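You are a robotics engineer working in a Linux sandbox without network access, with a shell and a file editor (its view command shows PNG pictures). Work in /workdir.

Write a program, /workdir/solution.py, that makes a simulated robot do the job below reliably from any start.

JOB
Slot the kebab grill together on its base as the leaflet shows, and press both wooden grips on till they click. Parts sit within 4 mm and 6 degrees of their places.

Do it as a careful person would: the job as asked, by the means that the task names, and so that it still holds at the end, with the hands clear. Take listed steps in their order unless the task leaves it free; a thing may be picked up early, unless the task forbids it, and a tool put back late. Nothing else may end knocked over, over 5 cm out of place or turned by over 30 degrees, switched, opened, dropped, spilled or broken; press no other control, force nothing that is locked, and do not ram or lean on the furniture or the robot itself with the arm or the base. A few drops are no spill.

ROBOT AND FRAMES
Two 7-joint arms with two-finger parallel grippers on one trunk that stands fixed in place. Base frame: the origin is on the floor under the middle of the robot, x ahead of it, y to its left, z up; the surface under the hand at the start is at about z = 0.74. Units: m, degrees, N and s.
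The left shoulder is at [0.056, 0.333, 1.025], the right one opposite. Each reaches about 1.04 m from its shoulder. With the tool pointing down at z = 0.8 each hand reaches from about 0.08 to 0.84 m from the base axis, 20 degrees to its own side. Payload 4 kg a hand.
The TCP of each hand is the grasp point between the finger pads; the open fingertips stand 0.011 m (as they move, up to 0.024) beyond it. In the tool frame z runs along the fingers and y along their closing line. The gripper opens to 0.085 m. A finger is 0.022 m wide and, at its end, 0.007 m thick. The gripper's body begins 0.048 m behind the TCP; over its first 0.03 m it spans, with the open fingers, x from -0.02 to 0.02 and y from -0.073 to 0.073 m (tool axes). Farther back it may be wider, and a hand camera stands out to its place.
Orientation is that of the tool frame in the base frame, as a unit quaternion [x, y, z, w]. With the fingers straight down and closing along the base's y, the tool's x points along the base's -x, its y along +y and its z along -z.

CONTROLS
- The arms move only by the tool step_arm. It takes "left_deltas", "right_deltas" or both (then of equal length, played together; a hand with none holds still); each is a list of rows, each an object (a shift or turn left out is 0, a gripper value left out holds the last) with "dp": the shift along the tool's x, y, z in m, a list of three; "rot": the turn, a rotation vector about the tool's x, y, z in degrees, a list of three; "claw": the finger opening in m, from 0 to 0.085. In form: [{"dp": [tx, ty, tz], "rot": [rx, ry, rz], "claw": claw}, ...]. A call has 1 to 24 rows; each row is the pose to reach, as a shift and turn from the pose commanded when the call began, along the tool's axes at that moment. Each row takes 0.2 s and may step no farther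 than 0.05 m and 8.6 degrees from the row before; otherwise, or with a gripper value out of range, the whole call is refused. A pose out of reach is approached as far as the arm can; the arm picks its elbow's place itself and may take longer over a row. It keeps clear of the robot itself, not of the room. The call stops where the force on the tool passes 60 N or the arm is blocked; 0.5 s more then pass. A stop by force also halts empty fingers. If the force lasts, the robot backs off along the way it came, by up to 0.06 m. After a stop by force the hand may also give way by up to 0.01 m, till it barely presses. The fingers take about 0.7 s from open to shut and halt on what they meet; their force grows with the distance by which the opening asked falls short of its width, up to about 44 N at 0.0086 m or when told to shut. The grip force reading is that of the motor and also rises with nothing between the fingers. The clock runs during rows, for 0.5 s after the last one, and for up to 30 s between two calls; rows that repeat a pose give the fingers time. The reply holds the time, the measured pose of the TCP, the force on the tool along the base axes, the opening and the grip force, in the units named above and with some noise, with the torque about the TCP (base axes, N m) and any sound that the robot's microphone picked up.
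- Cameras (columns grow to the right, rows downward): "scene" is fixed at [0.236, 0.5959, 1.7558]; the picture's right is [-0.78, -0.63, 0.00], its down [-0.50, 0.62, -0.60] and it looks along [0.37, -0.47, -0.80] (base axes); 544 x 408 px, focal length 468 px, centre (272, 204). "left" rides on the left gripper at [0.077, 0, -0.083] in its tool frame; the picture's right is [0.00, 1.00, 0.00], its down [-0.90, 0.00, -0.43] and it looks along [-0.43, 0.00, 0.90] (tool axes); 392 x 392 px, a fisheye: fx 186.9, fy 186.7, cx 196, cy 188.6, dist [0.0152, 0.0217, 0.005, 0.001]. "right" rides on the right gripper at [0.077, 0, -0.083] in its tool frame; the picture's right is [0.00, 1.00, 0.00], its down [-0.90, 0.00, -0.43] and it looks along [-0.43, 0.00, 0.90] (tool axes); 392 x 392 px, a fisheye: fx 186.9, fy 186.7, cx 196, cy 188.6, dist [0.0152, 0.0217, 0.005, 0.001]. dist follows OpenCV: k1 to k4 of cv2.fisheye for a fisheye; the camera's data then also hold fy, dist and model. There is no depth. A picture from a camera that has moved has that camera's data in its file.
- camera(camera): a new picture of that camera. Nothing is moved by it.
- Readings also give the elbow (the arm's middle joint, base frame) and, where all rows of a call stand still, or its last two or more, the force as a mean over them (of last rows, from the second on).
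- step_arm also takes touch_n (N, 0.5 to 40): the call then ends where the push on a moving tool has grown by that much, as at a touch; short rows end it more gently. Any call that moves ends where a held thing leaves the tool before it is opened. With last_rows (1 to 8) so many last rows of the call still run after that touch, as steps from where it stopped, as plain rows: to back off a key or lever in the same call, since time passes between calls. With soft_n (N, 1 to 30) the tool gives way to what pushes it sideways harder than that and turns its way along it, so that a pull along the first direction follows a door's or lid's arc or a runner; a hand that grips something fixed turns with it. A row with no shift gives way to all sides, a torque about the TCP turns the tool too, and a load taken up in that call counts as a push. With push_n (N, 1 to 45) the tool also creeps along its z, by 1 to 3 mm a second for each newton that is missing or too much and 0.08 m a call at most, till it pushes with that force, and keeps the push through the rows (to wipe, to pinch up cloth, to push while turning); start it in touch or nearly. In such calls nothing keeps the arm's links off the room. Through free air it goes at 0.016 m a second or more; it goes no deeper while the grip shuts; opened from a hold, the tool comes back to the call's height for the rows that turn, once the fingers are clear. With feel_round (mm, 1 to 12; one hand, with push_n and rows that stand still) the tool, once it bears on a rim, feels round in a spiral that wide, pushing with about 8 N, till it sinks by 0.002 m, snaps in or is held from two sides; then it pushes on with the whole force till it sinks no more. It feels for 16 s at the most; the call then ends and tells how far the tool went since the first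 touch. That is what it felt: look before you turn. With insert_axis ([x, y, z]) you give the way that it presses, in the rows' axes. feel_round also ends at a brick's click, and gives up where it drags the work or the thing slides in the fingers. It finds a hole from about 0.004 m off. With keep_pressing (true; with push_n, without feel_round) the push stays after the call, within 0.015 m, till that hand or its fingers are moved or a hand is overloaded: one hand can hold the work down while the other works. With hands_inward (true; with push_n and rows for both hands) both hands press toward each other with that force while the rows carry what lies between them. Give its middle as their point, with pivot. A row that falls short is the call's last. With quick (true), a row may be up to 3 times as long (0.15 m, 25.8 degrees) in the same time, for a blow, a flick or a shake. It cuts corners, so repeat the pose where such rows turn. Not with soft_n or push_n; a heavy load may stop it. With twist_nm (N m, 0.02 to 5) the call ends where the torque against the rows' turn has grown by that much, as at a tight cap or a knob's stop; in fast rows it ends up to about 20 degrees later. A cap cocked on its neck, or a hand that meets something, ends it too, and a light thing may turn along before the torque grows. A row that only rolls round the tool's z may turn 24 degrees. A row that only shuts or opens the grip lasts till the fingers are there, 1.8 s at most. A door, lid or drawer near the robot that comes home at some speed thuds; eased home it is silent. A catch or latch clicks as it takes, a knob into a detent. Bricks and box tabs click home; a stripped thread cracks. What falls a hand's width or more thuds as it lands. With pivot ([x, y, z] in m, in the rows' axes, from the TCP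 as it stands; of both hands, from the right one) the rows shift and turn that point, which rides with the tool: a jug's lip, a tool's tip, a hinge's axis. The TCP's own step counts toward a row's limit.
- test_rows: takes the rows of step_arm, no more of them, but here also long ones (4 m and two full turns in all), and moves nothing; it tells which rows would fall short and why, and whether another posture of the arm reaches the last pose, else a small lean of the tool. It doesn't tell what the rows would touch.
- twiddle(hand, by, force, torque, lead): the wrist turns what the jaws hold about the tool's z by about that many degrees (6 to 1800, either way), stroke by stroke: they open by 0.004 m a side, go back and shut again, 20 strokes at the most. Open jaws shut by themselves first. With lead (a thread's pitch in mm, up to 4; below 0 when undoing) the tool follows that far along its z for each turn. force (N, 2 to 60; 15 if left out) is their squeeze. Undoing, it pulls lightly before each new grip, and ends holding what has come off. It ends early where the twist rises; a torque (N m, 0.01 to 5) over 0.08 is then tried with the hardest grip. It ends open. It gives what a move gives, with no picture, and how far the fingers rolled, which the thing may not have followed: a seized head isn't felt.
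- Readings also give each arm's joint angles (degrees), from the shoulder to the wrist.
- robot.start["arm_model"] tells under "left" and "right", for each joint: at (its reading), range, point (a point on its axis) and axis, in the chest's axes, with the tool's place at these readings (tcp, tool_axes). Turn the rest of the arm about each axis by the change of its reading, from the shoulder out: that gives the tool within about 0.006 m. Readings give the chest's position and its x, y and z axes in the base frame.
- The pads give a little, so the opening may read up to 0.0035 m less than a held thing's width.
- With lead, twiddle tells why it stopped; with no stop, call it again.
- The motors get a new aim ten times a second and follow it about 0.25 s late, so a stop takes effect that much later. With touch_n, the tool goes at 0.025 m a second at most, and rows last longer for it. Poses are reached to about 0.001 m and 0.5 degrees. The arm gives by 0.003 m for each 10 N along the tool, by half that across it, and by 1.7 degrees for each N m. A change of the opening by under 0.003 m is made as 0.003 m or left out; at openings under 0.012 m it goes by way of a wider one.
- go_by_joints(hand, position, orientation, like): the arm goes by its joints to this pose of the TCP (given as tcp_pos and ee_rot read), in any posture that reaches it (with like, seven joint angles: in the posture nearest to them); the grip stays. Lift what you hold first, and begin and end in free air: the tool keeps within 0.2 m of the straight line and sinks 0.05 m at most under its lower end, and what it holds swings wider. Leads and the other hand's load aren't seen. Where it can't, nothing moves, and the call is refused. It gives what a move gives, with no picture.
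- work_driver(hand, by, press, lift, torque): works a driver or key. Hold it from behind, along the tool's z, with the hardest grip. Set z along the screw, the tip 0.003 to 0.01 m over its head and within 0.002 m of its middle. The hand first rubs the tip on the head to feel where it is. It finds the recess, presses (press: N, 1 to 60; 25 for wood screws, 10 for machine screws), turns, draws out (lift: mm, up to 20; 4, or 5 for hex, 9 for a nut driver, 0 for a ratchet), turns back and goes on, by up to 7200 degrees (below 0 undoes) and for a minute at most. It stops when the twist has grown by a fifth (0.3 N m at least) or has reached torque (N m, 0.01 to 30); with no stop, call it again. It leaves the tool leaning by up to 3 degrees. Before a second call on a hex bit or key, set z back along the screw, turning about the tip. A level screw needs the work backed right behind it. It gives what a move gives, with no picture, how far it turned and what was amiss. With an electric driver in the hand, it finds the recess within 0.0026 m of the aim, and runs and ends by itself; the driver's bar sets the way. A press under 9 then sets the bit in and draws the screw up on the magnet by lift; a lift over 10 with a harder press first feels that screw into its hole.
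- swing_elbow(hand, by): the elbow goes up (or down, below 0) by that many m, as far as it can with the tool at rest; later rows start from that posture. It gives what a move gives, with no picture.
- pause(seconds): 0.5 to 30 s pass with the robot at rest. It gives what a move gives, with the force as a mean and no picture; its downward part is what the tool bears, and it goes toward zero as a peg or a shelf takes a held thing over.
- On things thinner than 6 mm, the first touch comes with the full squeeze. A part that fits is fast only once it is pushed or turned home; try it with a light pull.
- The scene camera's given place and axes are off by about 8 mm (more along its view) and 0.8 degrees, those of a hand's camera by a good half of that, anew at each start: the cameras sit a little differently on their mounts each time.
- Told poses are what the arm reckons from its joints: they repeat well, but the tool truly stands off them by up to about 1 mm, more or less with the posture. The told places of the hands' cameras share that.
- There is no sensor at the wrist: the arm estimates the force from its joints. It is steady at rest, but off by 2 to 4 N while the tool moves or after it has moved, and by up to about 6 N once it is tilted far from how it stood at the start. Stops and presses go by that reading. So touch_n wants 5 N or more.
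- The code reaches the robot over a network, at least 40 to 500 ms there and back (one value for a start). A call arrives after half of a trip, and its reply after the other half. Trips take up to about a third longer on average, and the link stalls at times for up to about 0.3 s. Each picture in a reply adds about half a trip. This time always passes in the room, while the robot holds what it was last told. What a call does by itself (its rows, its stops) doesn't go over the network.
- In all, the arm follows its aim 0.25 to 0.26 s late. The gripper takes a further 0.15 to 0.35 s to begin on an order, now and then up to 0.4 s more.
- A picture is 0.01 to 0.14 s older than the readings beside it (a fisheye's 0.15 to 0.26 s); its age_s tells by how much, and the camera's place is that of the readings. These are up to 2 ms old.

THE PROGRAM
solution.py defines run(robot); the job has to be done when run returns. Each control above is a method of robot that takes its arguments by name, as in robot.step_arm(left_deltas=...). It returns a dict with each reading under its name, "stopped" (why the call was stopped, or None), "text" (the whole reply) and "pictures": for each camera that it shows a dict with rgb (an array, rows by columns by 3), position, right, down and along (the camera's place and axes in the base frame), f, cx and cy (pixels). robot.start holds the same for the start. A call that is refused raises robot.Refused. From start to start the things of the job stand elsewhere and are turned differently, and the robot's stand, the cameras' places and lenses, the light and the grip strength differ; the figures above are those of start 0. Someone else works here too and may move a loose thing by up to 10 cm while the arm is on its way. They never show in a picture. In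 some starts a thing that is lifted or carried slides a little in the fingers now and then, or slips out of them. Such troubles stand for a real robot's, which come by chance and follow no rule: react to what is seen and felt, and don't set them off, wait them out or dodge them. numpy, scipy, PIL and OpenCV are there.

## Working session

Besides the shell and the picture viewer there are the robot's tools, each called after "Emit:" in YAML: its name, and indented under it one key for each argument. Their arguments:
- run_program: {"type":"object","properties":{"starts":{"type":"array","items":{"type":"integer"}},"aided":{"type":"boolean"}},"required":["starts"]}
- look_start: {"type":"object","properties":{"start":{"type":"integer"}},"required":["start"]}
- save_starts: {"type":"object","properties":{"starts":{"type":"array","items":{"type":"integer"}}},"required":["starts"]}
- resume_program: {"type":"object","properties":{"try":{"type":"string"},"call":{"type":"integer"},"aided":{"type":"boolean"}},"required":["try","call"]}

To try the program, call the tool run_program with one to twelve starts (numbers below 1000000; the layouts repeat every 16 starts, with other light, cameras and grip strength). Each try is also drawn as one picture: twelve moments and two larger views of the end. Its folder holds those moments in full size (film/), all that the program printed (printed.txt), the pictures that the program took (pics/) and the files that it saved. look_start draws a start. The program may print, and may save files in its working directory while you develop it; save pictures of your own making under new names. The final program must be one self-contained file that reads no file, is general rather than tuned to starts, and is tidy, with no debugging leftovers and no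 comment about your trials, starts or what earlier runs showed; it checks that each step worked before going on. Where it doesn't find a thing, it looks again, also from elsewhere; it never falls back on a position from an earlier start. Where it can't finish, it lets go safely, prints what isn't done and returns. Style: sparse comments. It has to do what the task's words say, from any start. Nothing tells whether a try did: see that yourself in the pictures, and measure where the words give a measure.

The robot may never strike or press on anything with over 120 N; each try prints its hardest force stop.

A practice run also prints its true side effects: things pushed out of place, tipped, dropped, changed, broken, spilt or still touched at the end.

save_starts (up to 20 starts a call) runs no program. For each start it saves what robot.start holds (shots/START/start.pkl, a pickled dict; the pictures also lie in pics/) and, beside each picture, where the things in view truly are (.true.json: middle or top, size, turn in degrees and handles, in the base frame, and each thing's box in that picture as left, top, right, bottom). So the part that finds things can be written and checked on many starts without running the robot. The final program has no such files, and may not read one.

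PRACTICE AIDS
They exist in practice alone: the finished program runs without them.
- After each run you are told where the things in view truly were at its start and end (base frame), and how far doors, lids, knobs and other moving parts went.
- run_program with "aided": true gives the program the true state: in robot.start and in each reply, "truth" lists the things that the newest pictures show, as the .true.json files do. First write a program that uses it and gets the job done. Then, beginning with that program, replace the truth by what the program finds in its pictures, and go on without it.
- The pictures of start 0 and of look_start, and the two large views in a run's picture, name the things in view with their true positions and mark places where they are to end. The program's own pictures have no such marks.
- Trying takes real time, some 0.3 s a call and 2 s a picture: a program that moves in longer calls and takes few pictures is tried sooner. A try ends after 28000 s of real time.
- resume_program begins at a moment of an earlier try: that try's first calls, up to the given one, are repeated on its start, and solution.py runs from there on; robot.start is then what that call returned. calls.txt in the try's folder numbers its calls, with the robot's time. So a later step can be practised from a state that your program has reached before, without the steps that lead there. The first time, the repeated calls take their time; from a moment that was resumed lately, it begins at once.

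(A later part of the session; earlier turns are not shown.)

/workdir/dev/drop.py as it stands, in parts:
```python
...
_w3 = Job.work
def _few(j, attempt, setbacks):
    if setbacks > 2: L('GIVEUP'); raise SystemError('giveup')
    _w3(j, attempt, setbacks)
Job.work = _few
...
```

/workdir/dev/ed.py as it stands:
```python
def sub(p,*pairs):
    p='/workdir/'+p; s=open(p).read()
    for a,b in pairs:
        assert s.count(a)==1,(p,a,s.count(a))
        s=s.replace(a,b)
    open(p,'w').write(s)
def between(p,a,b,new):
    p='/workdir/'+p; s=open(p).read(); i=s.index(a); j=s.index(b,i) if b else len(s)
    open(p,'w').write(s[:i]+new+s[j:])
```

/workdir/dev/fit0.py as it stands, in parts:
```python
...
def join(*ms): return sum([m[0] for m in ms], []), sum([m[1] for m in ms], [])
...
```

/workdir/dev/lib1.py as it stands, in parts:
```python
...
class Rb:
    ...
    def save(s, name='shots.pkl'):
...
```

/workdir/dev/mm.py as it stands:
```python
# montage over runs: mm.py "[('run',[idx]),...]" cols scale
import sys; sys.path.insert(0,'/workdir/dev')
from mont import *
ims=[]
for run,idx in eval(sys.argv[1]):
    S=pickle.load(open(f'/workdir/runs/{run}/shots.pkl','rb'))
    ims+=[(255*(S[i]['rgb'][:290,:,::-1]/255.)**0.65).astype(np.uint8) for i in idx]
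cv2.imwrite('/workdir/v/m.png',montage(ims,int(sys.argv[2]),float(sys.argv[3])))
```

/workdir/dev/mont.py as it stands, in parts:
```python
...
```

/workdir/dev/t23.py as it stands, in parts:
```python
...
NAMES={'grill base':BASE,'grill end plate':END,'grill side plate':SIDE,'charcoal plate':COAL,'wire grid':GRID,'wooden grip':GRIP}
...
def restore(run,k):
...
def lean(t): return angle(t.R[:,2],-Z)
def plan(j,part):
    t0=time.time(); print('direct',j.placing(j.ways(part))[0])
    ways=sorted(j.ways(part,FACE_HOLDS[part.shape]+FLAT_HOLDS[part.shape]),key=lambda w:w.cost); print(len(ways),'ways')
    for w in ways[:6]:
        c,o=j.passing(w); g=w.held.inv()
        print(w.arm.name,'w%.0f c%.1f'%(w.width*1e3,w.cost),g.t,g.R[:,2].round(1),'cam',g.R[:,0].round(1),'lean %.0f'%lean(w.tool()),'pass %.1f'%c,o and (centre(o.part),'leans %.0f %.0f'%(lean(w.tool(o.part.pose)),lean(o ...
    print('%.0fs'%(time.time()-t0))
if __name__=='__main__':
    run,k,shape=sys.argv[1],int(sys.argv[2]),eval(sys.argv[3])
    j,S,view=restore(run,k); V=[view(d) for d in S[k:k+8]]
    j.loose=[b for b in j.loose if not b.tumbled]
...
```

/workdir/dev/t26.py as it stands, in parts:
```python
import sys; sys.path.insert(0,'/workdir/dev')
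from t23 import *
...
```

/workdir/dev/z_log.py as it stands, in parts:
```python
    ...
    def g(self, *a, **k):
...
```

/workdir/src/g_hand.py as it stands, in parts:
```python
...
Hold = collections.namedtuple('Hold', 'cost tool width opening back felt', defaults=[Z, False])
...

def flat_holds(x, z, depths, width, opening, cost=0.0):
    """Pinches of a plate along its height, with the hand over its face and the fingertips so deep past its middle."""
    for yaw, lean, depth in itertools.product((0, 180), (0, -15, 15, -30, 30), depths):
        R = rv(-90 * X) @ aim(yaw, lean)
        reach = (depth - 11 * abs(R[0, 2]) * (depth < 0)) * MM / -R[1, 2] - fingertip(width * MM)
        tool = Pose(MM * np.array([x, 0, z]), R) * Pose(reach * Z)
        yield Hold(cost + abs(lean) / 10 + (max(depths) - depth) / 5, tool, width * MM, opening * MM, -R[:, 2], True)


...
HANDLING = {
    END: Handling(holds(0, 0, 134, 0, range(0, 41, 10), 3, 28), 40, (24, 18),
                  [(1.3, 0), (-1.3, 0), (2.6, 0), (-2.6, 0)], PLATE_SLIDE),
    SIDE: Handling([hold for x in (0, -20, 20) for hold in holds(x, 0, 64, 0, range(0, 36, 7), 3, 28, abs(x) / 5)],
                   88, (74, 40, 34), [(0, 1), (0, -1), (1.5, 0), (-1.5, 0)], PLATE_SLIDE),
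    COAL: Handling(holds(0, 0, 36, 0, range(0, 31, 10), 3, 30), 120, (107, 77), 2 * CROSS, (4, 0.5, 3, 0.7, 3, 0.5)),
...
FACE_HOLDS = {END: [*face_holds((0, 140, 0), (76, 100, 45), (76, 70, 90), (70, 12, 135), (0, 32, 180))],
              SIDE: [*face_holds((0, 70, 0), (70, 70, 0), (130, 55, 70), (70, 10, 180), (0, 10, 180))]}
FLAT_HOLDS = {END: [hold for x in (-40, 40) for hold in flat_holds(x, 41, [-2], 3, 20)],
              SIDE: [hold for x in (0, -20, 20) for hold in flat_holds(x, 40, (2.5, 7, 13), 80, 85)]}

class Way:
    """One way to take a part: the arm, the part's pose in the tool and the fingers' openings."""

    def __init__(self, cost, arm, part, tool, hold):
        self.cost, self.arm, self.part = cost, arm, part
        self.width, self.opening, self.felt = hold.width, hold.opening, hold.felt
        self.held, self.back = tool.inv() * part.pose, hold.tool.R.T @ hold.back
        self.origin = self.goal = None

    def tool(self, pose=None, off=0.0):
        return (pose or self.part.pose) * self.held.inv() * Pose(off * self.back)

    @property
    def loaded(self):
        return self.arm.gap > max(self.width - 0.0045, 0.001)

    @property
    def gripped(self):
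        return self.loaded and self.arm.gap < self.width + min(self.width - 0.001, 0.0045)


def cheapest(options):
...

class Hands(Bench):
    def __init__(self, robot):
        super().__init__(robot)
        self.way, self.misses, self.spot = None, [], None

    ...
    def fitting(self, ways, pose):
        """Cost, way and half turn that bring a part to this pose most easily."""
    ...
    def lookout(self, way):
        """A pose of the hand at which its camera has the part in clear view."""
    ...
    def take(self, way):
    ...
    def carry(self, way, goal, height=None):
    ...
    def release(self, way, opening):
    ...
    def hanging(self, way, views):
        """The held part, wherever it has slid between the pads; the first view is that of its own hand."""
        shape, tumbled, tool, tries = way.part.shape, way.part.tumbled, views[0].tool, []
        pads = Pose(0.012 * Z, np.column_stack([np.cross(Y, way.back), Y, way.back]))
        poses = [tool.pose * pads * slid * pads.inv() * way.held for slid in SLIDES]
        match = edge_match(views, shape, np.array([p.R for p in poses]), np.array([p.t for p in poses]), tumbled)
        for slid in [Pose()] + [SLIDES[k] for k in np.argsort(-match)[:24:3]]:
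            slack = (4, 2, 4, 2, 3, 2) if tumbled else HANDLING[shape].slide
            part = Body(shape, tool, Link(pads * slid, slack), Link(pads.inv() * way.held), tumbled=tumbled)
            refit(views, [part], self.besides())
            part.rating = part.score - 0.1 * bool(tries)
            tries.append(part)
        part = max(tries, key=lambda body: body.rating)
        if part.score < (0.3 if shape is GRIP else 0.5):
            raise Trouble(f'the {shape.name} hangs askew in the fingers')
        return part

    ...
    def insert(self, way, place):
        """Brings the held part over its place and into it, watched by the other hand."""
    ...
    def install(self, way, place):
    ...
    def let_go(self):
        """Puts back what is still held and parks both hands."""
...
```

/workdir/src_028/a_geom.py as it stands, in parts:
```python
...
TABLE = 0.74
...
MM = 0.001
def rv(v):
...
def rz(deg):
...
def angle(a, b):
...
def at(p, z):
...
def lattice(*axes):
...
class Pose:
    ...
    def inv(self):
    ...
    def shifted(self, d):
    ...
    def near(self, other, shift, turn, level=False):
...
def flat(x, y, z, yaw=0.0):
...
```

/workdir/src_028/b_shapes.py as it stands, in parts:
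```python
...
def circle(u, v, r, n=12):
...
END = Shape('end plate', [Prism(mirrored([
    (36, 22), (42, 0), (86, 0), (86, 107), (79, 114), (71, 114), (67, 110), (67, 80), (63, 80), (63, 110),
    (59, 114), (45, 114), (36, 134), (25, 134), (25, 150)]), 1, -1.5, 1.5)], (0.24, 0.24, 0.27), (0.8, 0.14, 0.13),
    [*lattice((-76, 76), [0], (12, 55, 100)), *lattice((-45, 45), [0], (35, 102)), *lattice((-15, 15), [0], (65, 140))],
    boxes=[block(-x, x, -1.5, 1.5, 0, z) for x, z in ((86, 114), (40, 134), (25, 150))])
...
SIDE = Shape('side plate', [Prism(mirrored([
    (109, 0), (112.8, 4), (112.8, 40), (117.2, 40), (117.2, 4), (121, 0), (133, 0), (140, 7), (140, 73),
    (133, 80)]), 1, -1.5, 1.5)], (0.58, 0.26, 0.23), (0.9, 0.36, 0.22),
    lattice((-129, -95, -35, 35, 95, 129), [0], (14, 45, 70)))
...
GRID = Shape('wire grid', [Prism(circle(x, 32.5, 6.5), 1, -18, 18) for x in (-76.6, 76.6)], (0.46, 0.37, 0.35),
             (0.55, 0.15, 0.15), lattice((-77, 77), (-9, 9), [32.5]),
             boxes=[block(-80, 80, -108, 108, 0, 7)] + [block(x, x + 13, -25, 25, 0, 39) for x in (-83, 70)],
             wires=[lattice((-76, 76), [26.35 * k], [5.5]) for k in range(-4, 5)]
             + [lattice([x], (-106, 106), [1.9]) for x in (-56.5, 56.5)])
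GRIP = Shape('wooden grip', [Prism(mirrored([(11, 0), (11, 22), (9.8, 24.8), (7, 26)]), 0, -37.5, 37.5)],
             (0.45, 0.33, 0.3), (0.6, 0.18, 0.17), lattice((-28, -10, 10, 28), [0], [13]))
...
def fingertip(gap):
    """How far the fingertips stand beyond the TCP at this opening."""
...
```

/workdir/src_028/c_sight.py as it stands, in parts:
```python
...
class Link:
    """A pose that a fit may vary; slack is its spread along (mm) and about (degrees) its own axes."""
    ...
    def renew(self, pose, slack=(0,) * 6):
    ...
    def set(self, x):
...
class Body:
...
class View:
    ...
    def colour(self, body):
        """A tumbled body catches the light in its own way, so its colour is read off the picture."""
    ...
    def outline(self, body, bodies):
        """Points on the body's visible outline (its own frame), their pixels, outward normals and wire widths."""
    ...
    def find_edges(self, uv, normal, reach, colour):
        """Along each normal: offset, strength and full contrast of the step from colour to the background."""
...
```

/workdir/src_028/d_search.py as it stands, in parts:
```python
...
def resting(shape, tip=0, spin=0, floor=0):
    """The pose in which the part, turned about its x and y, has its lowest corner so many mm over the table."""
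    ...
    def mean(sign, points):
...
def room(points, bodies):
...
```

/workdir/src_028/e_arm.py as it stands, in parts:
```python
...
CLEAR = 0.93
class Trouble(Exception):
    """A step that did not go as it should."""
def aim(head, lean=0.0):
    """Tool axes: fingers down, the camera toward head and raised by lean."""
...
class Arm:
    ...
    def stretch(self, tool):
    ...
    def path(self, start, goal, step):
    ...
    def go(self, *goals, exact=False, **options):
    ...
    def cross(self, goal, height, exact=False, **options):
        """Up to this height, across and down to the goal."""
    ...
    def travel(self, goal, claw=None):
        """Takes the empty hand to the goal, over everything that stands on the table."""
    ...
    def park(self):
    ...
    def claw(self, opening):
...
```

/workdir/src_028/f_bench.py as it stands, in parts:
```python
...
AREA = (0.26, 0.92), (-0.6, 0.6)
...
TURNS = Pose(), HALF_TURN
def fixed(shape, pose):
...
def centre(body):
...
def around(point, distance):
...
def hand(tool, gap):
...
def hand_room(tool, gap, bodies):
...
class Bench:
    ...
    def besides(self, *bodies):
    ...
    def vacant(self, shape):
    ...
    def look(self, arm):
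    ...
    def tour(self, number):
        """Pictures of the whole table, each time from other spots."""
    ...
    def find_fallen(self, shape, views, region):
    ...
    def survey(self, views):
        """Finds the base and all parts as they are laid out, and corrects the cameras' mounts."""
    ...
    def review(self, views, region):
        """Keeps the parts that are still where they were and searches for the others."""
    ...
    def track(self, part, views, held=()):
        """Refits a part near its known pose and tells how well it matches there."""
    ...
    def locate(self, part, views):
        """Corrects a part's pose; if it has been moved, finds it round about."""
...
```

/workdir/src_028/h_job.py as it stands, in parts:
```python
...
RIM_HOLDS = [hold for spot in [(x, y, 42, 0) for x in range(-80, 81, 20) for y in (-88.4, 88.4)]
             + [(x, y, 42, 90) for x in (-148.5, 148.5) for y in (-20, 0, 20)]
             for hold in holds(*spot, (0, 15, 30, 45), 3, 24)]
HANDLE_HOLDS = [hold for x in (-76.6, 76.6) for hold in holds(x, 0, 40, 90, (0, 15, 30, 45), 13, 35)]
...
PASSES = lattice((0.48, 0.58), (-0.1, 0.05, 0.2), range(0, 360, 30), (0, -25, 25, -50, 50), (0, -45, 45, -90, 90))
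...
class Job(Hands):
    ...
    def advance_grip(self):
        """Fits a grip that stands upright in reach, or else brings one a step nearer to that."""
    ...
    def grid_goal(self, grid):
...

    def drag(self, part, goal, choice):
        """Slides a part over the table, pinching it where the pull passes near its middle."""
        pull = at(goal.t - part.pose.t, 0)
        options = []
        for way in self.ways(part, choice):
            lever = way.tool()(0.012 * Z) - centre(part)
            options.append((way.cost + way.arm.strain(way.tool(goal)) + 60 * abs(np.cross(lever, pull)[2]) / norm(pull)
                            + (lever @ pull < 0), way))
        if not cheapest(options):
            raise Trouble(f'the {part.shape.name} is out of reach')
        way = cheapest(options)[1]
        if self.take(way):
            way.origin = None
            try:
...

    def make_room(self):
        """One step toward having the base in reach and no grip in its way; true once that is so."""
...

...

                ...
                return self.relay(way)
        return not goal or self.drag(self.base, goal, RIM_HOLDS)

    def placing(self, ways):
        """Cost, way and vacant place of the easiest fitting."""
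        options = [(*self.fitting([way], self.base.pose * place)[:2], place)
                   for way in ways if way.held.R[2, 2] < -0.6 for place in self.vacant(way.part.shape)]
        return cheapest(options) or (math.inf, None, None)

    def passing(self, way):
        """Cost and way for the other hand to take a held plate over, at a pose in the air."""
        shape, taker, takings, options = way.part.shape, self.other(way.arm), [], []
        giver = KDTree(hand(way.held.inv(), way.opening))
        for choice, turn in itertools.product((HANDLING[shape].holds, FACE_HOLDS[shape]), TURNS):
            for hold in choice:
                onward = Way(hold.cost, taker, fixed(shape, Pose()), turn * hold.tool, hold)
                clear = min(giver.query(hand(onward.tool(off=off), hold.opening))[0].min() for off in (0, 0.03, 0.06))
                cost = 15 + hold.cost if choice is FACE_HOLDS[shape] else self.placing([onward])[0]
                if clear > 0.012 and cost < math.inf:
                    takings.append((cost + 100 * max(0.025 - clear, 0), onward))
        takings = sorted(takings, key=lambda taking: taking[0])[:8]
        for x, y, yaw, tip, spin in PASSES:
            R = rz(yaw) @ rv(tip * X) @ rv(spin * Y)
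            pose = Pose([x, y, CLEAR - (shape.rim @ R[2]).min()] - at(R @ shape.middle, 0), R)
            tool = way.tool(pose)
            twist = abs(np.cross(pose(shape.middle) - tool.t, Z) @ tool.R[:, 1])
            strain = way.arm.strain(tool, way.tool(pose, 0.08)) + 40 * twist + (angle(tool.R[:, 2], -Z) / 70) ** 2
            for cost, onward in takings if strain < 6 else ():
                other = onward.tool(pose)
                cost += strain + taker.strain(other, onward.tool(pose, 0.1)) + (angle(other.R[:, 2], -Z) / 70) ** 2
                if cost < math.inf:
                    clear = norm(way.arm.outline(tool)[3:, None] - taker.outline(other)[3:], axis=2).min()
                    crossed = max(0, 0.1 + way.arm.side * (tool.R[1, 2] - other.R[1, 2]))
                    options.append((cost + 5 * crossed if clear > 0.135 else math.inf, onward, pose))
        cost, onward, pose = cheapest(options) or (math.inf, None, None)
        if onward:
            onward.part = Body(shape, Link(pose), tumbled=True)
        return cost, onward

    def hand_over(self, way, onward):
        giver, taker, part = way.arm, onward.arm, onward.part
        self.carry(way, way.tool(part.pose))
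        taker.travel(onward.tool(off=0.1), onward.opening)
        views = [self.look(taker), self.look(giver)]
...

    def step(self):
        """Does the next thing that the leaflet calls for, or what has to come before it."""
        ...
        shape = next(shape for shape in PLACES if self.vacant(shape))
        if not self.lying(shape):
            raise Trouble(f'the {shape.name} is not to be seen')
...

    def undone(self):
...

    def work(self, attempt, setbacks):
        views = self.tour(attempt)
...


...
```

```bash
cd /workdir && cat > /tmp/e.py <<'EOF'
import sys; sys.path.insert(0,'/workdir/dev')
from ed import *
sub('src/g_hand.py',
("            slack = (4, 2, 4, 2, 3, 2) if tumbled else HANDLING[shape].slide\n",""),
("        poses = [tool.pose * pads * slid","        slack = (4, 1, 4, 2, 3, 1) if way.felt else HANDLING[shape].slide\n        poses = [tool.pose * pads * slid"))
between('src/h_job.py',"    def placing(self","    def step(self",'''    def placing(self, ways):
        """Cost, way and vacant place of the easiest fitting of a plate that is held over its middle."""
        options = [(*self.fitting([way], self.base.pose * place)[:2], place) for way in ways
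                   if way.held.R[2, 2] < -0.6 and abs(way.held.inv().t[0]) < 0.04 for place in self.vacant(way.part.shape)]
        return cheapest(options) or (math.inf, None, None)

    def passing(self, way):
        """Cost and way for the other hand to take a held plate over, at a pose in the air."""
        def effort(way, pose):
            tool = way.tool(pose)
            twist = abs(np.cross(pose(shape.middle) - tool.t, Z) @ tool.R[:, 1])
            return way.arm.strain(tool, way.tool(pose, 0.09)) + 40 * twist + (angle(tool.R[:, 2], -Z) / 70) ** 2

        shape, taker, takings, options = way.part.shape, self.other(way.arm), [], []
        giver = KDTree(hand(way.held.inv(), way.opening))
        for hold, turn in itertools.product(HANDLING[shape].holds + FACE_HOLDS[shape], TURNS):
            onward = Way(hold.cost, taker, fixed(shape, Pose()), turn * hold.tool, hold)
            clear = min(giver.query(hand(onward.tool(off=off), hold.opening))[0].min() for off in (0, 0.03, 0.06))
            if clear > 0.008:
                takings.append((min(self.placing([onward])[0], 15 + hold.cost) + 200 * max(0.02 - clear, 0), onward))
        takings = sorted(takings, key=lambda taking: taking[0])[:8]
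        for x, y, yaw, tip, spin in PASSES:
            R = rz(yaw) @ rv(tip * X) @ rv(spin * Y)
            pose = Pose([x, y, CLEAR - (shape.rim @ R[2]).min()] - at(R @ shape.middle, 0), R)
            tool, strain = way.tool(pose), effort(way, pose)
            for cost, onward in takings if strain < 6 else ():
                cost, other = cost + strain + effort(onward, pose), onward.tool(pose)
                if cost < math.inf:
                    clear = norm(way.arm.outline(tool)[3:, None] - taker.outline(other)[3:], axis=2).min()
                    crossed = max(0, 0.1 + way.arm.side * (tool.R[1, 2] - other.R[1, 2]))
                    options.append((cost + 5 * crossed if clear > 0.135 else math.inf, onward, pose))
        cost, onward, pose = cheapest(options) or (math.inf, None, None)
        if onward:
            onward.part = Body(shape, Link(pose), tumbled=True)
        return cost, onward

    def hand_over(self, way, onward):
        """Gives the way in which the plate is held afterward: the old one if it has swung in the fingers."""
        giver, taker, part, reckoned = way.arm, onward.arm, onward.part, way.held
        taker.park()
        self.carry(way, way.tool(part.pose))
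        taker.travel(onward.tool(off=0.1), onward.opening)
        part.chain[0].renew(self.hanging(way, [self.look(giver), self.look(taker)]).pose)
        way.held = giver.pose.inv() * part.pose
        if not way.held.near(reckoned, 0.012, 8):
            return way
        taker.go(onward.tool(off=0.06), onward.tool(), step=0.008)
        taker.claw(0.0)
        if not onward.gripped:
            taker.claw(onward.opening)
            taker.go(onward.tool(off=0.1), step=0.008)
            raise Trouble(f'the {part.shape.name} could not be handed over')
        onward.origin = onward.tool(flat(*way.origin.t[:2], TABLE + 0.03, part.pose.yaw))
        self.release(way, way.opening)
        self.way = onward
        giver.go(giver.pose * Pose(0.1 * way.back), step=0.01)
        return onward

    def rescuing(self, part):
        ways = sorted(self.ways(part, FACE_HOLDS[part.shape] + FLAT_HOLDS[part.shape]), key=lambda way: way.cost)
        return cheapest((way.cost + min(self.placing([way])[0], self.passing(way)[0]), way) for way in ways[:8])

    def rescue(self, way):
        """Takes a fallen plate as it lies and passes it from hand to hand till it can be fitted."""
        if not self.take(way):
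            return None
        for _ in range(5):
            (cost, _, place), (detour, onward) = self.placing([way]), self.passing(way)
            if cost < detour:
                return self.install(way, place)
            if onward:
                way = self.hand_over(way, onward)
        raise Trouble(f'the {way.part.shape.name} cannot be brought into a fitting hold')

''')
EOF
python3 /tmp/e.py; sed -n '/    def step(self)/,/    def undone/p' src/h_job.py | head -5; cat dev/t25.py dev/t26.py
```

```text
    def step(self):
        """Does the next thing that the leaflet calls for, or what has to come before it."""
        if self.unclicked:
            return self.click(self.unclicked[0])
        shape = next(shape for shape in PLACES if self.vacant(shape))
# offline fallen search on several recorded cases
import sys; sys.path.insert(0,'/workdir/dev')
from t23 import *
import clean
np.set_printoptions(legacy='1.25')
CASES=eval(sys.argv[1]) if len(sys.argv)>1 else [('026_start20',30,END),('026_start20',38,END),('021_start20',10,END),('026_start20',10,END),('019_start20',18,END),('019_start10',10,END)]
_refit=clean.refit
for run,k,shape in CASES:
    j,S,view=restore(run,k); V=[view(d) for d in S[k:k+8]]
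    j.loose=[b for b in j.loose if not b.tumbled]
    T={tuple(t['centre']):t for d in S[k:k+8] for t in d['truth'] if NAMES.get(t['name']) is shape}
    T=[t for t in T.values() if all(norm(centre(b)-t['centre'])>0.01 for b in j.besides() if b.shape is shape)][0]
    B=[]
    def refit(views,bodies,*a,**k): _refit(views,bodies,*a,**k); B.extend(bodies)
    clean.refit=refit
    t0=time.time(); p=j.find_fallen(shape,V,around(T['centre']+np.array([-.04,-.03,0]),0.19))
    print(run,k,T['centre'],T['tilt'],'->',p and (((centre(p)-T['centre'])*1e3).round(1),round(p.pose.tilt),round(p.rating,2),round(p.score,2),p.seen,sum(len(v.outline(p,[p])[0]) for v in V)),'%.0fs'%(time.time()-t0))
    B=[b for b in B if b.tumbled]; good=[norm(centre(b)-T['centre'])<0.005 for b in B]
    print('    true at ranks',[i for i,g in enumerate(good) if g][:12],'best false',[(centre(b).round(2).tolist(),round(float(b.rating),2),int(b.seen),sum(len(v.outline(b,[b])[0]) for v in V),round(b.pose.tilt),round(float(b.pose(shape.hull)[:,2].min()),2),round(float(room(b.pose(shape.hull),j.besides())),3)) for b in sorted((b for b,g in zip(B,good) if not g),key=lambda b:-b.rating)[:2]],flush=True)
import sys; sys.path.insert(0,'/workdir/dev')
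from t23 import *
np.set_printoptions(legacy='1.25')
run,k,shape=sys.argv[1],int(sys.argv[2]),eval(sys.argv[3])
j,S,view=restore(run,k); V=[view(d) for d in S[k:k+8]]
j.loose=[b for b in j.loose if not b.tumbled]
T={tuple(t['centre']):t for d in S[k:k+8] for t in d['truth'] if NAMES.get(t['name']) is shape}
T=[t for t in T.values() if all(norm(centre(b)-t['centre'])>0.01 for b in j.besides() if b.shape is shape)][0]
p=j.find_fallen(shape,V,around(T['centre'],0.05)); print(centre(p),'\n',p.pose.R)
for h in FLAT_HOLDS[shape]:
    for turn in TURNS:
        tool=p.pose*turn*h.tool
        if tool.R[2,2]<0: print(tool.t,tool.R[:,2].round(2),'head %.0f'%tool.yaw,[('%.3f'%norm(a.stretch(tool)),'%.1f'%a.strain(tool,tool.shifted(.025*Z)),a.posture(a.eased(tool))[5:].round()) for a in j.arms[:1]],'room %.3f'%hand_room(tool,h.opening,j.besides()))
```

```bash
cd /workdir && cat > /tmp/e.py <<'EOF'
import sys; sys.path.insert(0,'/workdir/dev')
from ed import *
sub('src/g_hand.py',
('''def flat_holds(x, z, depths, width, opening, cost=0.0):
    """Pinches of a plate along its height, with the hand over its face and the fingertips so deep past its middle."""
    for yaw, lean, depth in itertools.product((0, 180), (0, -15, 15, -30, 30), depths):
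        R = rv(-90 * X) @ aim(yaw, lean)
        reach = (depth - 11 * abs(R[0, 2]) * (depth < 0)) * MM / -R[1, 2] - fingertip(width * MM)
        tool = Pose(MM * np.array([x, 0, z]), R) * Pose(reach * Z)
        yield Hold(cost + abs(lean) / 10 + (max(depths) - depth) / 5, tool, width * MM, opening * MM, -R[:, 2], True)
''','''def flat_holds(xs, z, yaw, depths, width, opening):
    """Pinches of a plate with the hand over its face and the fingertips so deep past its middle."""
    for x, turn, lean, depth in itertools.product(xs, (0, 180), (0, -15, 15, -30, 30), depths):
        R = rv(-90 * X) @ aim(yaw + turn, lean)
        reach = (depth - 11 * abs(R[1, 0]) * (depth < 0)) * MM / -R[1, 2] - fingertip(width * MM)
        tool = Pose(MM * np.array([x, 0, z]), R) * Pose(reach * Z)
        yield Hold(abs(lean) / 10 + (max(depths) - depth) / 5, tool, width * MM, opening * MM, -R[:, 2], True)
'''))
between('src/g_hand.py',"FLAT_HOLDS = {","\n\nclass Way",'''FLAT_HOLDS = {END: [*flat_holds((-40, 40), 41, 0, [-2], 3, 20)],
              SIDE: [*flat_holds((0, -20, 20), 40, 0, (2.5, 7, 13), 80, 85)]}
TOW_HOLDS = {END: [*flat_holds([0], 142, 90, (2.5, 7), 50, 70), *flat_holds((-63, 63), 10, 90, (2.5, 7), 46, 66)],
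             SIDE: [*flat_holds((-95, -70, -45, 45, 70, 95), 40, 0, (2.5, 7), 80, 85)]}
''')
between('src/h_job.py',"    def drag(self","    def make_room",'''    def pulling(self, ways, pull):
        """The way to slide a part so far over the table, pinching it where the pull passes near its middle."""
        options = []
        for way in ways:
            way.goal = way.part.pose.shifted(pull)
            lever = way.tool()(0.012 * Z) - centre(way.part)
            clear = min(hand_room(way.tool().shifted(k * pull), way.opening, self.besides(way.part)) for k in (0.5, 1))
            options.append((way.cost + way.arm.strain(way.tool(way.goal)) + (lever @ pull < 0)
                            + 60 * abs(np.cross(lever, pull)[2]) / norm(pull) if clear > 0.002 else math.inf, way))
        return (cheapest(options) or [None, None])[1]

    def towing(self, part):
        """A way to pull a fallen plate to where it lies free."""
        shape, obstacles, points = part.shape, self.besides(part), part.pose(part.shape.hull) + 0.008 * Z
        ways = list(self.ways(part, TOW_HOLDS[shape] + FLAT_HOLDS[shape] + FACE_HOLDS[shape]))
        lying = flat(*centre(part)[:2], 0, part.pose.yaw) * resting(shape, math.copysign(90, part.pose.R[2, 1]))
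        for pull in sorted(lattice(*[np.arange(-8, 9) * 0.025] * 2, [0]), key=norm)[5:] if ways else ():
            spot = fixed(shape, lying.shifted(pull))
            if (cv2.pointPolygonTest(self.ground, tuple(centre(spot)[:2]), True) > -0.05 * (centre(spot)[0] > 0.5)
                    and room(np.concatenate(points + np.linspace(0.1 * pull, pull, 30)[:, None]), obstacles) > 0.002
                    and room(spot.pose(shape.hull), obstacles) > 0.02
                    and any(way.cost < 2 for way in self.ways(spot, FLAT_HOLDS[shape], obstacles))
                    and (way := self.pulling(ways, pull))):
                return way
        return None

    def drag(self, way):
        if not way:
            raise Trouble('a part that has to be pulled nearer is out of reach')
        arm, part, pull = way.arm, way.part, way.goal.t - way.part.pose.t
        if self.take(way):
            way.origin, start = None, arm.pose.shifted(0.008 * way.felt * Z)
            try:
                arm.go(start, start.shifted(pull), step=0.008, touch_n=20 if part.tumbled else None)
            finally:
                self.release(way, way.opening)
                part.chain[0].renew(part.pose.shifted(arm.pose.t - start.t))
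            arm.travel(self.lookout(way))
            self.locate(part, [self.look(arm)])

''')
sub('src/h_job.py',
("        return not goal or self.drag(self.base, goal, RIM_HOLDS)","        return not goal or self.drag(self.pulling(self.ways(self.base, RIM_HOLDS), goal.t - self.base.pose.t))"),
("                    options.append((cost + 5 * crossed if","                    options.append((5 + cost + 5 * crossed if"))
between('src/h_job.py',"        if not self.lying(shape):","    def undone",'''        parts, places = self.lying(shape), self.vacant(shape)
        if len(parts) < (len(places) if self.setbacks < 3 and shape is not GRIP else 1):
            raise Trouble(f'the {shape.name} is not to be seen')
        if not self.fitted and not self.make_room():
            return None
        if shape is GRIP:
            return self.advance_grip()
        if shape is GRID and (goal := self.grid_goal(*parts)):
            return self.drag(self.pulling(self.ways(*parts, HANDLE_HOLDS), goal.t - parts[0].pose.t))
        for part in parts if shape in FACE_HOLDS else ():
            if part.tumbled and self.placing(self.ways(part))[0] > 8:
                if option := self.rescuing(part):
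                    return self.rescue(option[1])
                if way := self.towing(part):
                    return self.drag(way)
        table = {(part, place): self.fitting(self.ways(part), self.base.pose * place) for part in parts for place in places}
        options = []
        for (part, place), (cost, way, _) in table.items():
            rest = sum(min(table[key][0], 20) for key in table if not {part, place} & {*key})
            blocked = room((self.base.pose * place)(shape.hull), [p for p in self.loose if p is not part]) < 0.005
            options.append((cost + rest + 30 * blocked - 9 * part.tumbled, way, place))
        if not cheapest(options):
            raise Trouble(f'the {shape.name} is out of reach')
        _, way, place = cheapest(options)
        return self.take(way) and self.install(way, place)

''')
between('src/h_job.py',"    def work(self",None,'''    def work(self, attempt):
        views = self.tour(attempt)
        if self.ground is None:
            self.survey(views)
        else:
            self.review(views, around(self.spot, 0.14 + 0.04 * self.setbacks) if self.spot is not None else AREA)
        idle = 0
        while left := self.undone():
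            self.step()
            idle = idle + 1 if self.undone() == left else 0
            self.setbacks *= bool(idle)
            if idle > 12:
                raise Trouble('the work makes no headway')


def run(robot):
    job = Job(robot)
    for attempt in itertools.count():
        try:
            job.work(attempt)
        except (Trouble, robot.Refused) as trouble:
            job.setbacks += 1
            print(f'Setback: {trouble}')
        finally:
            job.let_go()
        if not job.undone() or job.setbacks > 6 or attempt > 30:
            break
    print('Not done: ' + ', '.join(job.undone()) if job.undone() else 'The grill is put together.')
''')
sub('src/g_hand.py',("self.way, self.misses, self.spot = None, [], None","self.way, self.misses, self.spot, self.setbacks = None, [], None, 0"))
sub('dev/drop.py',("def _few(j, attempt, setbacks):\n    if setbacks > 2:","def _few(j, attempt):\n    if j.setbacks > 3:"),("_w3(j, attempt, setbacks)","_w3(j, attempt)"))
between('dev/t23.py',"def plan(j,part):","if __name__",'''def plan(j,part):
    t0=time.time(); print('direct',j.placing(j.ways(part))[0])
    o=j.rescuing(part)
    if o:
        w=o[1]; c,o=j.passing(w); g=w.held.inv()
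        print(w.arm.name,'w%.0f c%.1f'%(w.width*1e3,w.cost),g.t,g.R[:,2].round(1),'lean %.0f'%lean(w.tool()),'pass %.1f'%c,o and (centre(o.part),'tilt %.0f'%o.part.pose.tilt,'leans %.0f %.0f'%(lean(w.tool(o.part.pose)),lean(o.tool())),o.held.inv().t,o.held.inv().R[:,2].round(2),'place %.1f'%j.placing([o])[0]))
    else:
        w=j.towing(part); print('tow',w and (w.arm.name,w.width,w.cost,w.held.inv().t,w.goal.t-part.pose.t))
    print('%.0fs'%(time.time()-t0),flush=True)
''')
EOF
python3 /tmp/e.py; ./mk.sh; grep -n "^ *[0-9.]* *tour\|DROP" runs/028_start{12,5,8,3,1}/log.txt | cut -c1-90
```

```text
1693 clean.py
runs/028_start12/log.txt:1: 120.2  tour 0
runs/028_start12/log.txt:25: 230.3   DROP end plate [0.5186 0.0518 1.0642]
runs/028_start12/log.txt:29: 346.1  tour 13
runs/028_start12/log.txt:82: 653.5   DROP side plate [0.5207 0.1032 0.9939]
runs/028_start12/log.txt:86: 769.4  tour 41
runs/028_start12/log.txt:111: 901.0  tour 49
runs/028_start5/log.txt:1: 113.3  tour 0
runs/028_start5/log.txt:29: 254.8   DROP end plate [0.5836 0.3347 1.0643]
runs/028_start5/log.txt:33: 361.2  tour 18
runs/028_start5/log.txt:74: 560.4   DROP side plate [0.5406 0.2378 0.9947]
runs/028_start5/log.txt:78: 678.6  tour 38
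runs/028_start5/log.txt:126:1123.2  tour 62
runs/028_start8/log.txt:1: 110.8  tour 0
runs/028_start8/log.txt:29: 251.6   DROP end plate [0.5296 0.2831 1.0653]
runs/028_start8/log.txt:33: 349.0  tour 18
runs/028_start8/log.txt:64: 557.3  tour 30
runs/028_start8/log.txt:122: 918.4   DROP side plate [0.5439 0.1796 0.9956]
runs/028_start8/log.txt:126:1017.9  tour 64
runs/028_start8/log.txt:169:1261.5  tour 88
runs/028_start3/log.txt:1: 122.7  tour 0
runs/028_start3/log.txt:33: 279.6   DROP end plate [ 0.6697 -0.036   1.0668]
runs/028_start3/log.txt:37: 387.3  tour 15
runs/028_start3/log.txt:66: 564.6  tour 25
runs/028_start3/log.txt:102: 793.6  tour 43
runs/028_start3/log.txt:154:1093.8   DROP side plate [0.5761 0.0785 0.9942]
runs/028_start3/log.txt:158:1194.5  tour 71
runs/028_start3/log.txt:202:1544.0  tour 91
runs/028_start3/log.txt:288:1715.0  tour 101
runs/028_start1/log.txt:1: 124.6  tour 0
runs/028_start1/log.txt:18: 190.4   DROP end plate [0.5823 0.215  1.0631]
runs/028_start1/log.txt:22: 303.6  tour 10
runs/028_start1/log.txt:84: 683.6   DROP side plate [0.4784 0.2519 0.9952]
runs/028_start1/log.txt:88: 789.3  tour 46
runs/028_start1/log.txt:132:1127.8  tour 66
runs/028_start1/log.txt:161:1278.2  tour 75
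runs/028_start1/log.txt:181:1408.8  tour 83
```

```bash
cd /workdir && cat > /tmp/e.py <<'EOF'
import sys; sys.path.insert(0,'/workdir/dev')
from ed import *
sub('src/h_job.py',("touch_n=20 if part.tumbled else None","touch_n=15 if part.tumbled else 40"),
("""            idle = idle + 1 if self.undone() == left else 0
            self.setbacks *= bool(idle)
            if idle > 12:""","""            idle += 1
            if self.undone() != left:
                idle = self.setbacks = 0
            elif idle > 12:"""))
EOF
python3 /tmp/e.py; ./mk.sh; export OMP_NUM_THREADS=1
(for c in "028_start12 41 SIDE" "028_start5 38 SIDE" "028_start8 64 SIDE" "028_start3 71 SIDE"; do echo $c; python3 dev/t23.py $c; done > /tmp/o1 2>&1) & (for c in "019_start10 10 END" "028_start1 46 SIDE" "028_start1 10 END" "028_start5 18 END"; do echo $c; python3 dev/t23.py $c; done > /tmp/o2 2>&1); wait; cat /tmp/o1 /tmp/o2 | sed 's/np.float64//g; s/array//g' | cut -c1-330
```

```text
1694 clean.py
028_start12 41 SIDE
[([0.406, 0.187, 0.748], 81)]
(([0.406, 0.188, 0.748]), 81.66972885282662, (0.6986301369863014), (0.6986301369863014)) 18s
direct inf
left w80 c7.3 [-0.02   0.011  0.04 ] [-0. -1.  0.] lean 8 pass 13.1 (([ 0.48 , -0.1  ,  1.042]), 'tilt 50', 'leans 65 34', ([ 0.024, -0.   ,  0.064]), ([-0.36,  0.  , -0.93]), 'place 5.0')
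15s
028_start5 38 SIDE
[([0.486, 0.268, 0.782], 37)]
(([0.484, 0.268, 0.782]), 144.5015726524563, (0.8847117794486216), (0.8847117794486216)) 17s
direct inf
right w80 c7.0 [0.02  0.011 0.04 ] [ 0. -1. -0.] lean 55 pass 13.1 (([0.48 , 0.05 , 1.042]), 'tilt 50', 'leans 65 34', ([-0.024,  0.   ,  0.064]), ([ 0.36,  0.  , -0.93]), 'place 5.0')
9s
028_start8 64 SIDE
[([0.555, 0.228, 0.832], 65)]
(([0.555, 0.227, 0.833]), 64.38139339291133, (0.8990654205607477), (0.8990654205607477)) 21s
direct inf
left w80 c0.0 [-0.02 -0.    0.04] [0. 1. 0.] lean 45 pass 13.4 (([ 0.48 , -0.1  ,  1.042]), 'tilt 50', 'leans 65 34', ([ 0.024, -0.   ,  0.064]), ([-0.36,  0.  , -0.93]), 'place 5.0')
17s
028_start3 71 SIDE
[([0.542, 0.036, 0.766], 94)]
(([0.542, 0.036, 0.767]), 94.37656192485994, (0.9703703703703703), (0.9703703703703703)) 20s
direct inf
left w80 c0.3 [-0.02  0.    0.04] [ 0. -1. -0.] lean 12 pass 13.4 (([ 0.48 , -0.1  ,  1.042]), 'tilt 50', 'leans 65 34', ([ 0.024, -0.   ,  0.064]), ([-0.36,  0.  , -0.93]), 'place 5.0')
17s
019_start10 10 END
[([0.707, 0.235, 0.761], 75)]
(([0.707, 0.236, 0.762]), 75.1085359248283, (0.921875), (0.921875)) 23s
direct inf
tow None
1s
028_start1 46 SIDE
[([0.489, 0.236, 0.769], 77)]
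(([0.49 , 0.236, 0.77 ]), 76.35950889229055, (0.9181818181818182), (0.9181818181818182)) 18s
direct inf
left w80 c1.8 [0.02  0.006 0.04 ] [-0. -1. -0.] lean 16 pass 13.2 (([ 0.48 , -0.1  ,  1.042]), 'tilt 50', 'leans 65 34', ([-0.024,  0.   ,  0.064]), ([ 0.36,  0.  , -0.93]), 'place 5.0')
15s
028_start1 10 END
[([0.655, 0.167, 0.769], 108)]
(([0.656, 0.168, 0.77 ]), 108.05942184481499, (0.9202586206896551), (0.9202586206896551)) 23s
direct inf
left w3 c1.2 [ 0.04  -0.027  0.041] [ 0.  1. -0.] lean 21 pass 6.7 (([ 0.48 , -0.1  ,  1.005]), 'tilt 0', 'leans 90 0', ([0.   , 0.   , 0.134]), ([ 0.,  0., -1.]), 'place 0.0')
14s
028_start5 18 END
[([0.698, 0.405, 0.764], 90)]
(([0.698, 0.405, 0.764]), 89.66979459491594, (0.9235127478753541), (0.9235127478753541)) 22s
direct inf
left w3 c0.0 [0.04  0.027 0.041] [ 0. -1. -0.] lean 15 pass 9.3 (([ 0.58 , -0.1  ,  0.999]), 'tilt 25', 'leans 65 46', ([-0.  ,  0.  ,  0.14]), ([ 0.64,  0.  , -0.77]), 'place 2.3')
16s
```

```bash
cd /workdir && cat > dev/t26.py <<'EOF'
import sys; sys.path.insert(0,'/workdir/dev')
from t23 import *
np.set_printoptions(legacy='1.25')
run,k,shape=sys.argv[1],int(sys.argv[2]),eval(sys.argv[3])
j,S,view=restore(run,k); V=[view(d) for d in S[k:k+8]]
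j.loose=[b for b in j.loose if not b.tumbled]
T={tuple(t['centre']):t for d in S[k:k+8] for t in d['truth'] if NAMES.get(t['name']) is shape}
T=[t for t in T.values() if all(norm(centre(b)-t['centre'])>0.01 for b in j.besides() if b.shape is shape)][0]
p=j.find_fallen(shape,V,around(T['centre'],0.05)); print(centre(p),'\n',p.pose.R,[(b.shape.name[:4],centre(b).round(2).tolist(),round(b.pose.yaw)) for b in j.besides()])
seen=set()
for h in FLAT_HOLDS[shape]+TOW_HOLDS[shape]+FACE_HOLDS[shape]:
    for turn in TURNS:
        tool=p.pose*turn*h.tool
        span=min(norm(a.stretch(tool)) for a in j.arms); r=hand_room(tool,h.opening,j.besides())
        if tool.R[2,2]<0 and (span<0.74 or r>0): print('w%.0f'%(h.width*1e3),tool.t,tool.R[:,2].round(2),'head %.0f span %.3f'%(tool.yaw,span),['%.1f'%a.strain(tool,tool.shifted(.025*Z)) for a in j.arms],'room %.3f'%r)
EOF
python3 dev/t26.py 019_start10 10 END | head -50; python3 dev/mm.py "[('019_start10',[10,11,13])]" 3 1.3
```

```text
[0.707 0.236 0.762] 
 [[ 0.414 -0.234 -0.88 ]
 [ 0.91   0.106  0.4  ]
 [-0.001 -0.966  0.257]] [('base', [0.53, 0.02, 0.76], 89), ('side', [0.45, 0.34, 0.79], 90), ('side', [0.52, 0.34, 0.79], 90), ('end ', [0.58, 0.34, 0.83], 90), ('wire', [0.63, -0.34, 0.76], 0), ('char', [0.45, -0.33, 0.76], 93), ('wood', [0.71, 0.11, 0.75], 141), ('wood', [0.38, 0.07, 0.75], 45), ('rack', [0.55, 0.34, 0.76], 90)]
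w3 [0.76  0.256 0.779] [-0.23  0.11 -0.97] head -114 span 0.781 ['inf', 'inf'] room 0.072
w3 [0.757 0.249 0.781] [-0.12  0.34 -0.93] head -118 span 0.758 ['inf', 'inf'] room 0.060
w3 [0.764 0.263 0.781] [-0.33 -0.13 -0.93] head -111 span 0.808 ['inf', 'inf'] room 0.075
w3 [0.753 0.241 0.781] [ 0.    0.55 -0.84] head -123 span 0.739 ['inf', 'inf'] room 0.026
w3 [0.767 0.271 0.781] [-0.41 -0.36 -0.84] head -106 span 0.836 ['inf', 'inf'] room 0.079
w3 [0.76  0.256 0.779] [-0.23  0.11 -0.97] head 66 span 0.781 ['inf', 'inf'] room 0.072
w3 [0.764 0.263 0.781] [-0.33 -0.13 -0.93] head 69 span 0.808 ['inf', 'inf'] room 0.075
w3 [0.757 0.249 0.781] [-0.12  0.34 -0.93] head 62 span 0.758 ['inf', 'inf'] room 0.072
w3 [0.767 0.271 0.781] [-0.41 -0.36 -0.84] head 74 span 0.836 ['inf', 'inf'] room 0.079
w3 [0.753 0.241 0.781] [ 0.    0.55 -0.84] head 57 span 0.739 ['inf', 'inf'] room 0.071
w3 [0.727 0.183 0.779] [-0.23  0.11 -0.97] head -114 span 0.763 ['inf', 'inf'] room 0.040
w3 [0.724 0.176 0.781] [-0.12  0.34 -0.93] head -118 span 0.748 ['inf', 'inf'] room 0.036
w3 [0.73  0.19  0.781] [-0.33 -0.13 -0.93] head -111 span 0.781 ['inf', 'inf'] room 0.042
w3 [0.72  0.168 0.781] [ 0.    0.55 -0.84] head -123 span 0.737 ['inf', 'inf'] room 0.027
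w3 [0.734 0.198 0.781] [-0.41 -0.36 -0.84] head -106 span 0.801 ['inf', 'inf'] room 0.047
w3 [0.727 0.183 0.779] [-0.23  0.11 -0.97] head 66 span 0.763 ['inf', 'inf'] room 0.040
w3 [0.73  0.19  0.781] [-0.33 -0.13 -0.93] head 69 span 0.781 ['inf', 'inf'] room 0.042
w3 [0.724 0.176 0.781] [-0.12  0.34 -0.93] head 62 span 0.748 ['inf', 'inf'] room 0.036
w3 [0.734 0.198 0.781] [-0.41 -0.36 -0.84] head 74 span 0.801 ['inf', 'inf'] room 0.047
w3 [0.72  0.168 0.781] [ 0.    0.55 -0.84] head 57 span 0.737 ['inf', 'inf'] room 0.027
w50 [0.653 0.261 0.798] [-0.23  0.11 -0.97] head -24 span 0.677 ['0.0', 'inf'] room 0.005
w50 [0.652 0.261 0.793] [-0.23  0.11 -0.97] head -24 span 0.675 ['0.0', 'inf'] room 0.001
w50 [0.657 0.259 0.796] [-0.45  0.21 -0.87] head -24 span 0.750 ['inf', 'inf'] room 0.006
w50 [0.655 0.26  0.792] [-0.45  0.21 -0.87] head -24 span 0.748 ['inf', 'inf'] room 0.002
w50 [0.648 0.263 0.798] [ 0. -0. -1.] head -24 span 0.597 ['0.0', 'inf'] room 0.003
w50 [0.648 0.263 0.793] [ 0. -0. -1.] head -24 span 0.597 ['0.0', 'inf'] room 0.001
w50 [0.66  0.257 0.792] [-0.64  0.29 -0.71] head -24 span 0.815 ['inf', 'inf'] room 0.007
w50 [0.657 0.259 0.789] [-0.64  0.29 -0.71] head -24 span 0.812 ['inf', 'inf'] room 0.002
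w50 [0.644 0.265 0.797] [ 0.24 -0.11 -0.97] head -24 span 0.516 ['0.0', 'inf'] room 0.000
w50 [0.645 0.264 0.792] [ 0.24 -0.11 -0.97] head -24 span 0.517 ['0.0', 'inf'] room 0.000
w50 [0.653 0.261 0.798] [-0.23  0.11 -0.97] head 156 span 0.677 ['inf', 'inf'] room 0.003
w50 [0.652 0.261 0.793] [-0.23  0.11 -0.97] head 156 span 0.675 ['inf', 'inf'] room 0.001
w50 [0.648 0.263 0.798] [ 0. -0. -1.] head 156 span 0.597 ['inf', 'inf'] room 0.000
w50 [0.648 0.263 0.793] [ 0. -0. -1.] head 156 span 0.597 ['inf', 'inf'] room 0.000
w50 [0.657 0.259 0.796] [-0.45  0.21 -0.87] head 156 span 0.750 ['inf', 'inf'] room 0.006
w50 [0.655 0.26  0.792] [-0.45  0.21 -0.87] head 156 span 0.748 ['inf', 'inf'] room 0.002
w50 [0.644 0.265 0.797] [ 0.24 -0.11 -0.97] head 156 span 0.516 ['1.6', 'inf'] room 0.000
w50 [0.645 0.264 0.792] [ 0.24 -0.11 -0.97] head 156 span 0.517 ['1.6', 'inf'] room 0.000
w50 [0.66  0.257 0.792] [-0.64  0.29 -0.71] head 156 span 0.815 ['inf', 'inf'] room 0.007
w50 [0.657 0.259 0.789] [-0.64  0.29 -0.71] head 156 span 0.812 ['inf', 'inf'] room 0.002
w46 [0.795 0.265 0.764] [-0.23  0.11 -0.97] head -24 span 0.814 ['inf', 'inf'] room 0.107
w46 [0.794 0.266 0.76 ] [-0.23  0.11 -0.97] head -24 span 0.813 ['inf', 'inf'] room 0.106
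w46 [0.799 0.263 0.762] [-0.45  0.21 -0.87] head -24 span 0.889 ['inf', 'inf'] room 0.108
w46 [0.797 0.264 0.758] [-0.45  0.21 -0.87] head -24 span 0.887 ['inf', 'inf'] room 0.106
w46 [0.79  0.267 0.765] [ 0. -0. -1.] head -24 span 0.734 ['inf', 'inf'] room 0.102
w46 [0.79  0.267 0.76 ] [ 0. -0. -1.] head -24 span 0.734 ['inf', 'inf'] room 0.100Exception ignored on flushing sys.stdout:
BrokenPipeError: [Errno 32] Broken pipe
```

View /workdir/v/m.png

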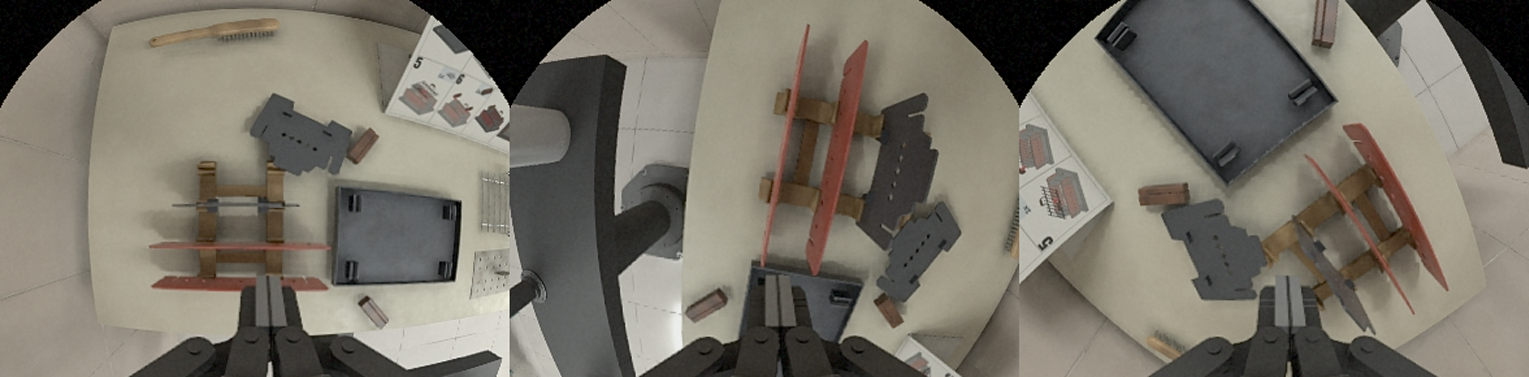

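```bash
cd /workdir && cat > /tmp/e.py <<'EOF'
import sys; sys.path.insert(0,'/workdir/dev')
from ed import *
between('src/h_job.py',"    def towing(self","    def drag(self",'''    def towing(self, part):
        """A way to pull a fallen plate to where it lies free."""
        shape, points = part.shape, part.pose(part.shape.hull) + 0.008 * Z
        obstacles = self.besides(part, *self.lying(GRIP))
        ways = list(self.ways(part, TOW_HOLDS[shape] + FLAT_HOLDS[shape] + FACE_HOLDS[shape]))
        lying = flat(*centre(part)[:2], 0, part.pose.yaw) * resting(shape, math.copysign(90, part.pose.R[2, 1]))
        for pull in sorted(lattice(*[np.arange(-10, 11) * 0.02] * 2, [0]), key=norm)[9:] if ways else ():
            spot = fixed(shape, lying.shifted(pull))
            if (cv2.pointPolygonTest(self.ground, tuple(centre(spot)[:2]), True) > -0.05 * (centre(spot)[0] > 0.5)
                    and room(spot.pose(shape.hull), obstacles) > 0.008
                    and room(np.concatenate(points + np.linspace(0.1 * pull, pull, 30)[:, None]), obstacles) > 0.002
                    and any(way.cost < 5 for way in self.ways(spot, FLAT_HOLDS[shape], obstacles))
                    and (way := self.pulling(ways, pull))):
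                return way
        return None

''')
EOF
python3 /tmp/e.py; ./mk.sh; python3 dev/t23.py 019_start10 10 END| sed 's/np.float64//g; s/array//g'
```

```text
1695 clean.py
[([0.707, 0.235, 0.761], 75)]
(([0.707, 0.236, 0.762]), 75.1085359248283, (0.921875), (0.921875)) 24s
direct inf
tow ('left', 0.046, 3.9, ([ 0.063, -0.017,  0.02 ]), ([0.04, 0.  , 0.  ]))
0s
```

```bash
cd /workdir && cat > dev/t29.py <<'EOF'
# scores of a fallen plate and its flip, per view, with overlay
import sys; sys.path.insert(0,'/workdir/dev')
from t23 import *
from PIL import Image
np.set_printoptions(legacy='1.25')
FLIP=Pose([0,0,0.08],rv(180*X))
out=[]
for run,k in eval(sys.argv[1]):
    shape=SIDE
    j,S,view=restore(run,k); V=[view(d) for d in S[k:k+8]]
    j.loose=[b for b in j.loose if not b.tumbled]
    T={tuple(t['centre']):t for d in S[k:k+8] for t in d['truth'] if NAMES.get(t['name']) is shape}
    T=[t for t in T.values() if all(norm(centre(b)-t['centre'])>0.01 for b in j.besides() if b.shape is shape)][0]
    p=j.find_fallen(shape,V,around(T['centre'],0.04)); q=Body(SIDE,Link(p.pose*FLIP),tumbled=True)
    print(run,k,T['centre'],T['tilt'],[(round(j.track(b,V),2),round(b.pose.tilt),((centre(b)-T['centre'])*1e3).round(1)) for b in (p,q)],flush=True)
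    for v,d in zip(V,S[k:k+8]):
        pts,uv,n,w=v.outline(p,[p,*j.besides()])
        if len(pts)>70 and len(sys.argv)>2:
            off,st,co=v.find_edges(uv,n,2,v.colour(p)); c=uv.mean(0).astype(int); s=4
            im=cv2.resize(np.ascontiguousarray(d['rgb']).astype(np.uint8),None,fx=s,fy=s,interpolation=cv2.INTER_CUBIC)
            for (a,b),o,t,cc in zip(uv,off,st,co): cv2.circle(im,(int((a+.5)*s),int((b+.5)*s)),1,(0,0,255) if cc<=.15 else (0,255,0) if abs(o)<1 and t>.045 else (255,255,0),-1)
            im=np.pad(im,((400,400),(400,400),(0,0))); out.append(im[c[1]*s+100:c[1]*s+700,c[0]*s+150:c[0]*s+650])
if out: Image.fromarray(np.hstack(out[:3])).save('/workdir/v/m.png')
EOF
python3 dev/t29.py "[('028_start12',41)]" 1
```

```text
028_start12 41 [0.406, 0.187, 0.748] 81 [(0.69, 81, array([-0.5,  1.1,  0. ])), (0.69, 100, array([-0.6,  1.1, -0. ]))]
```

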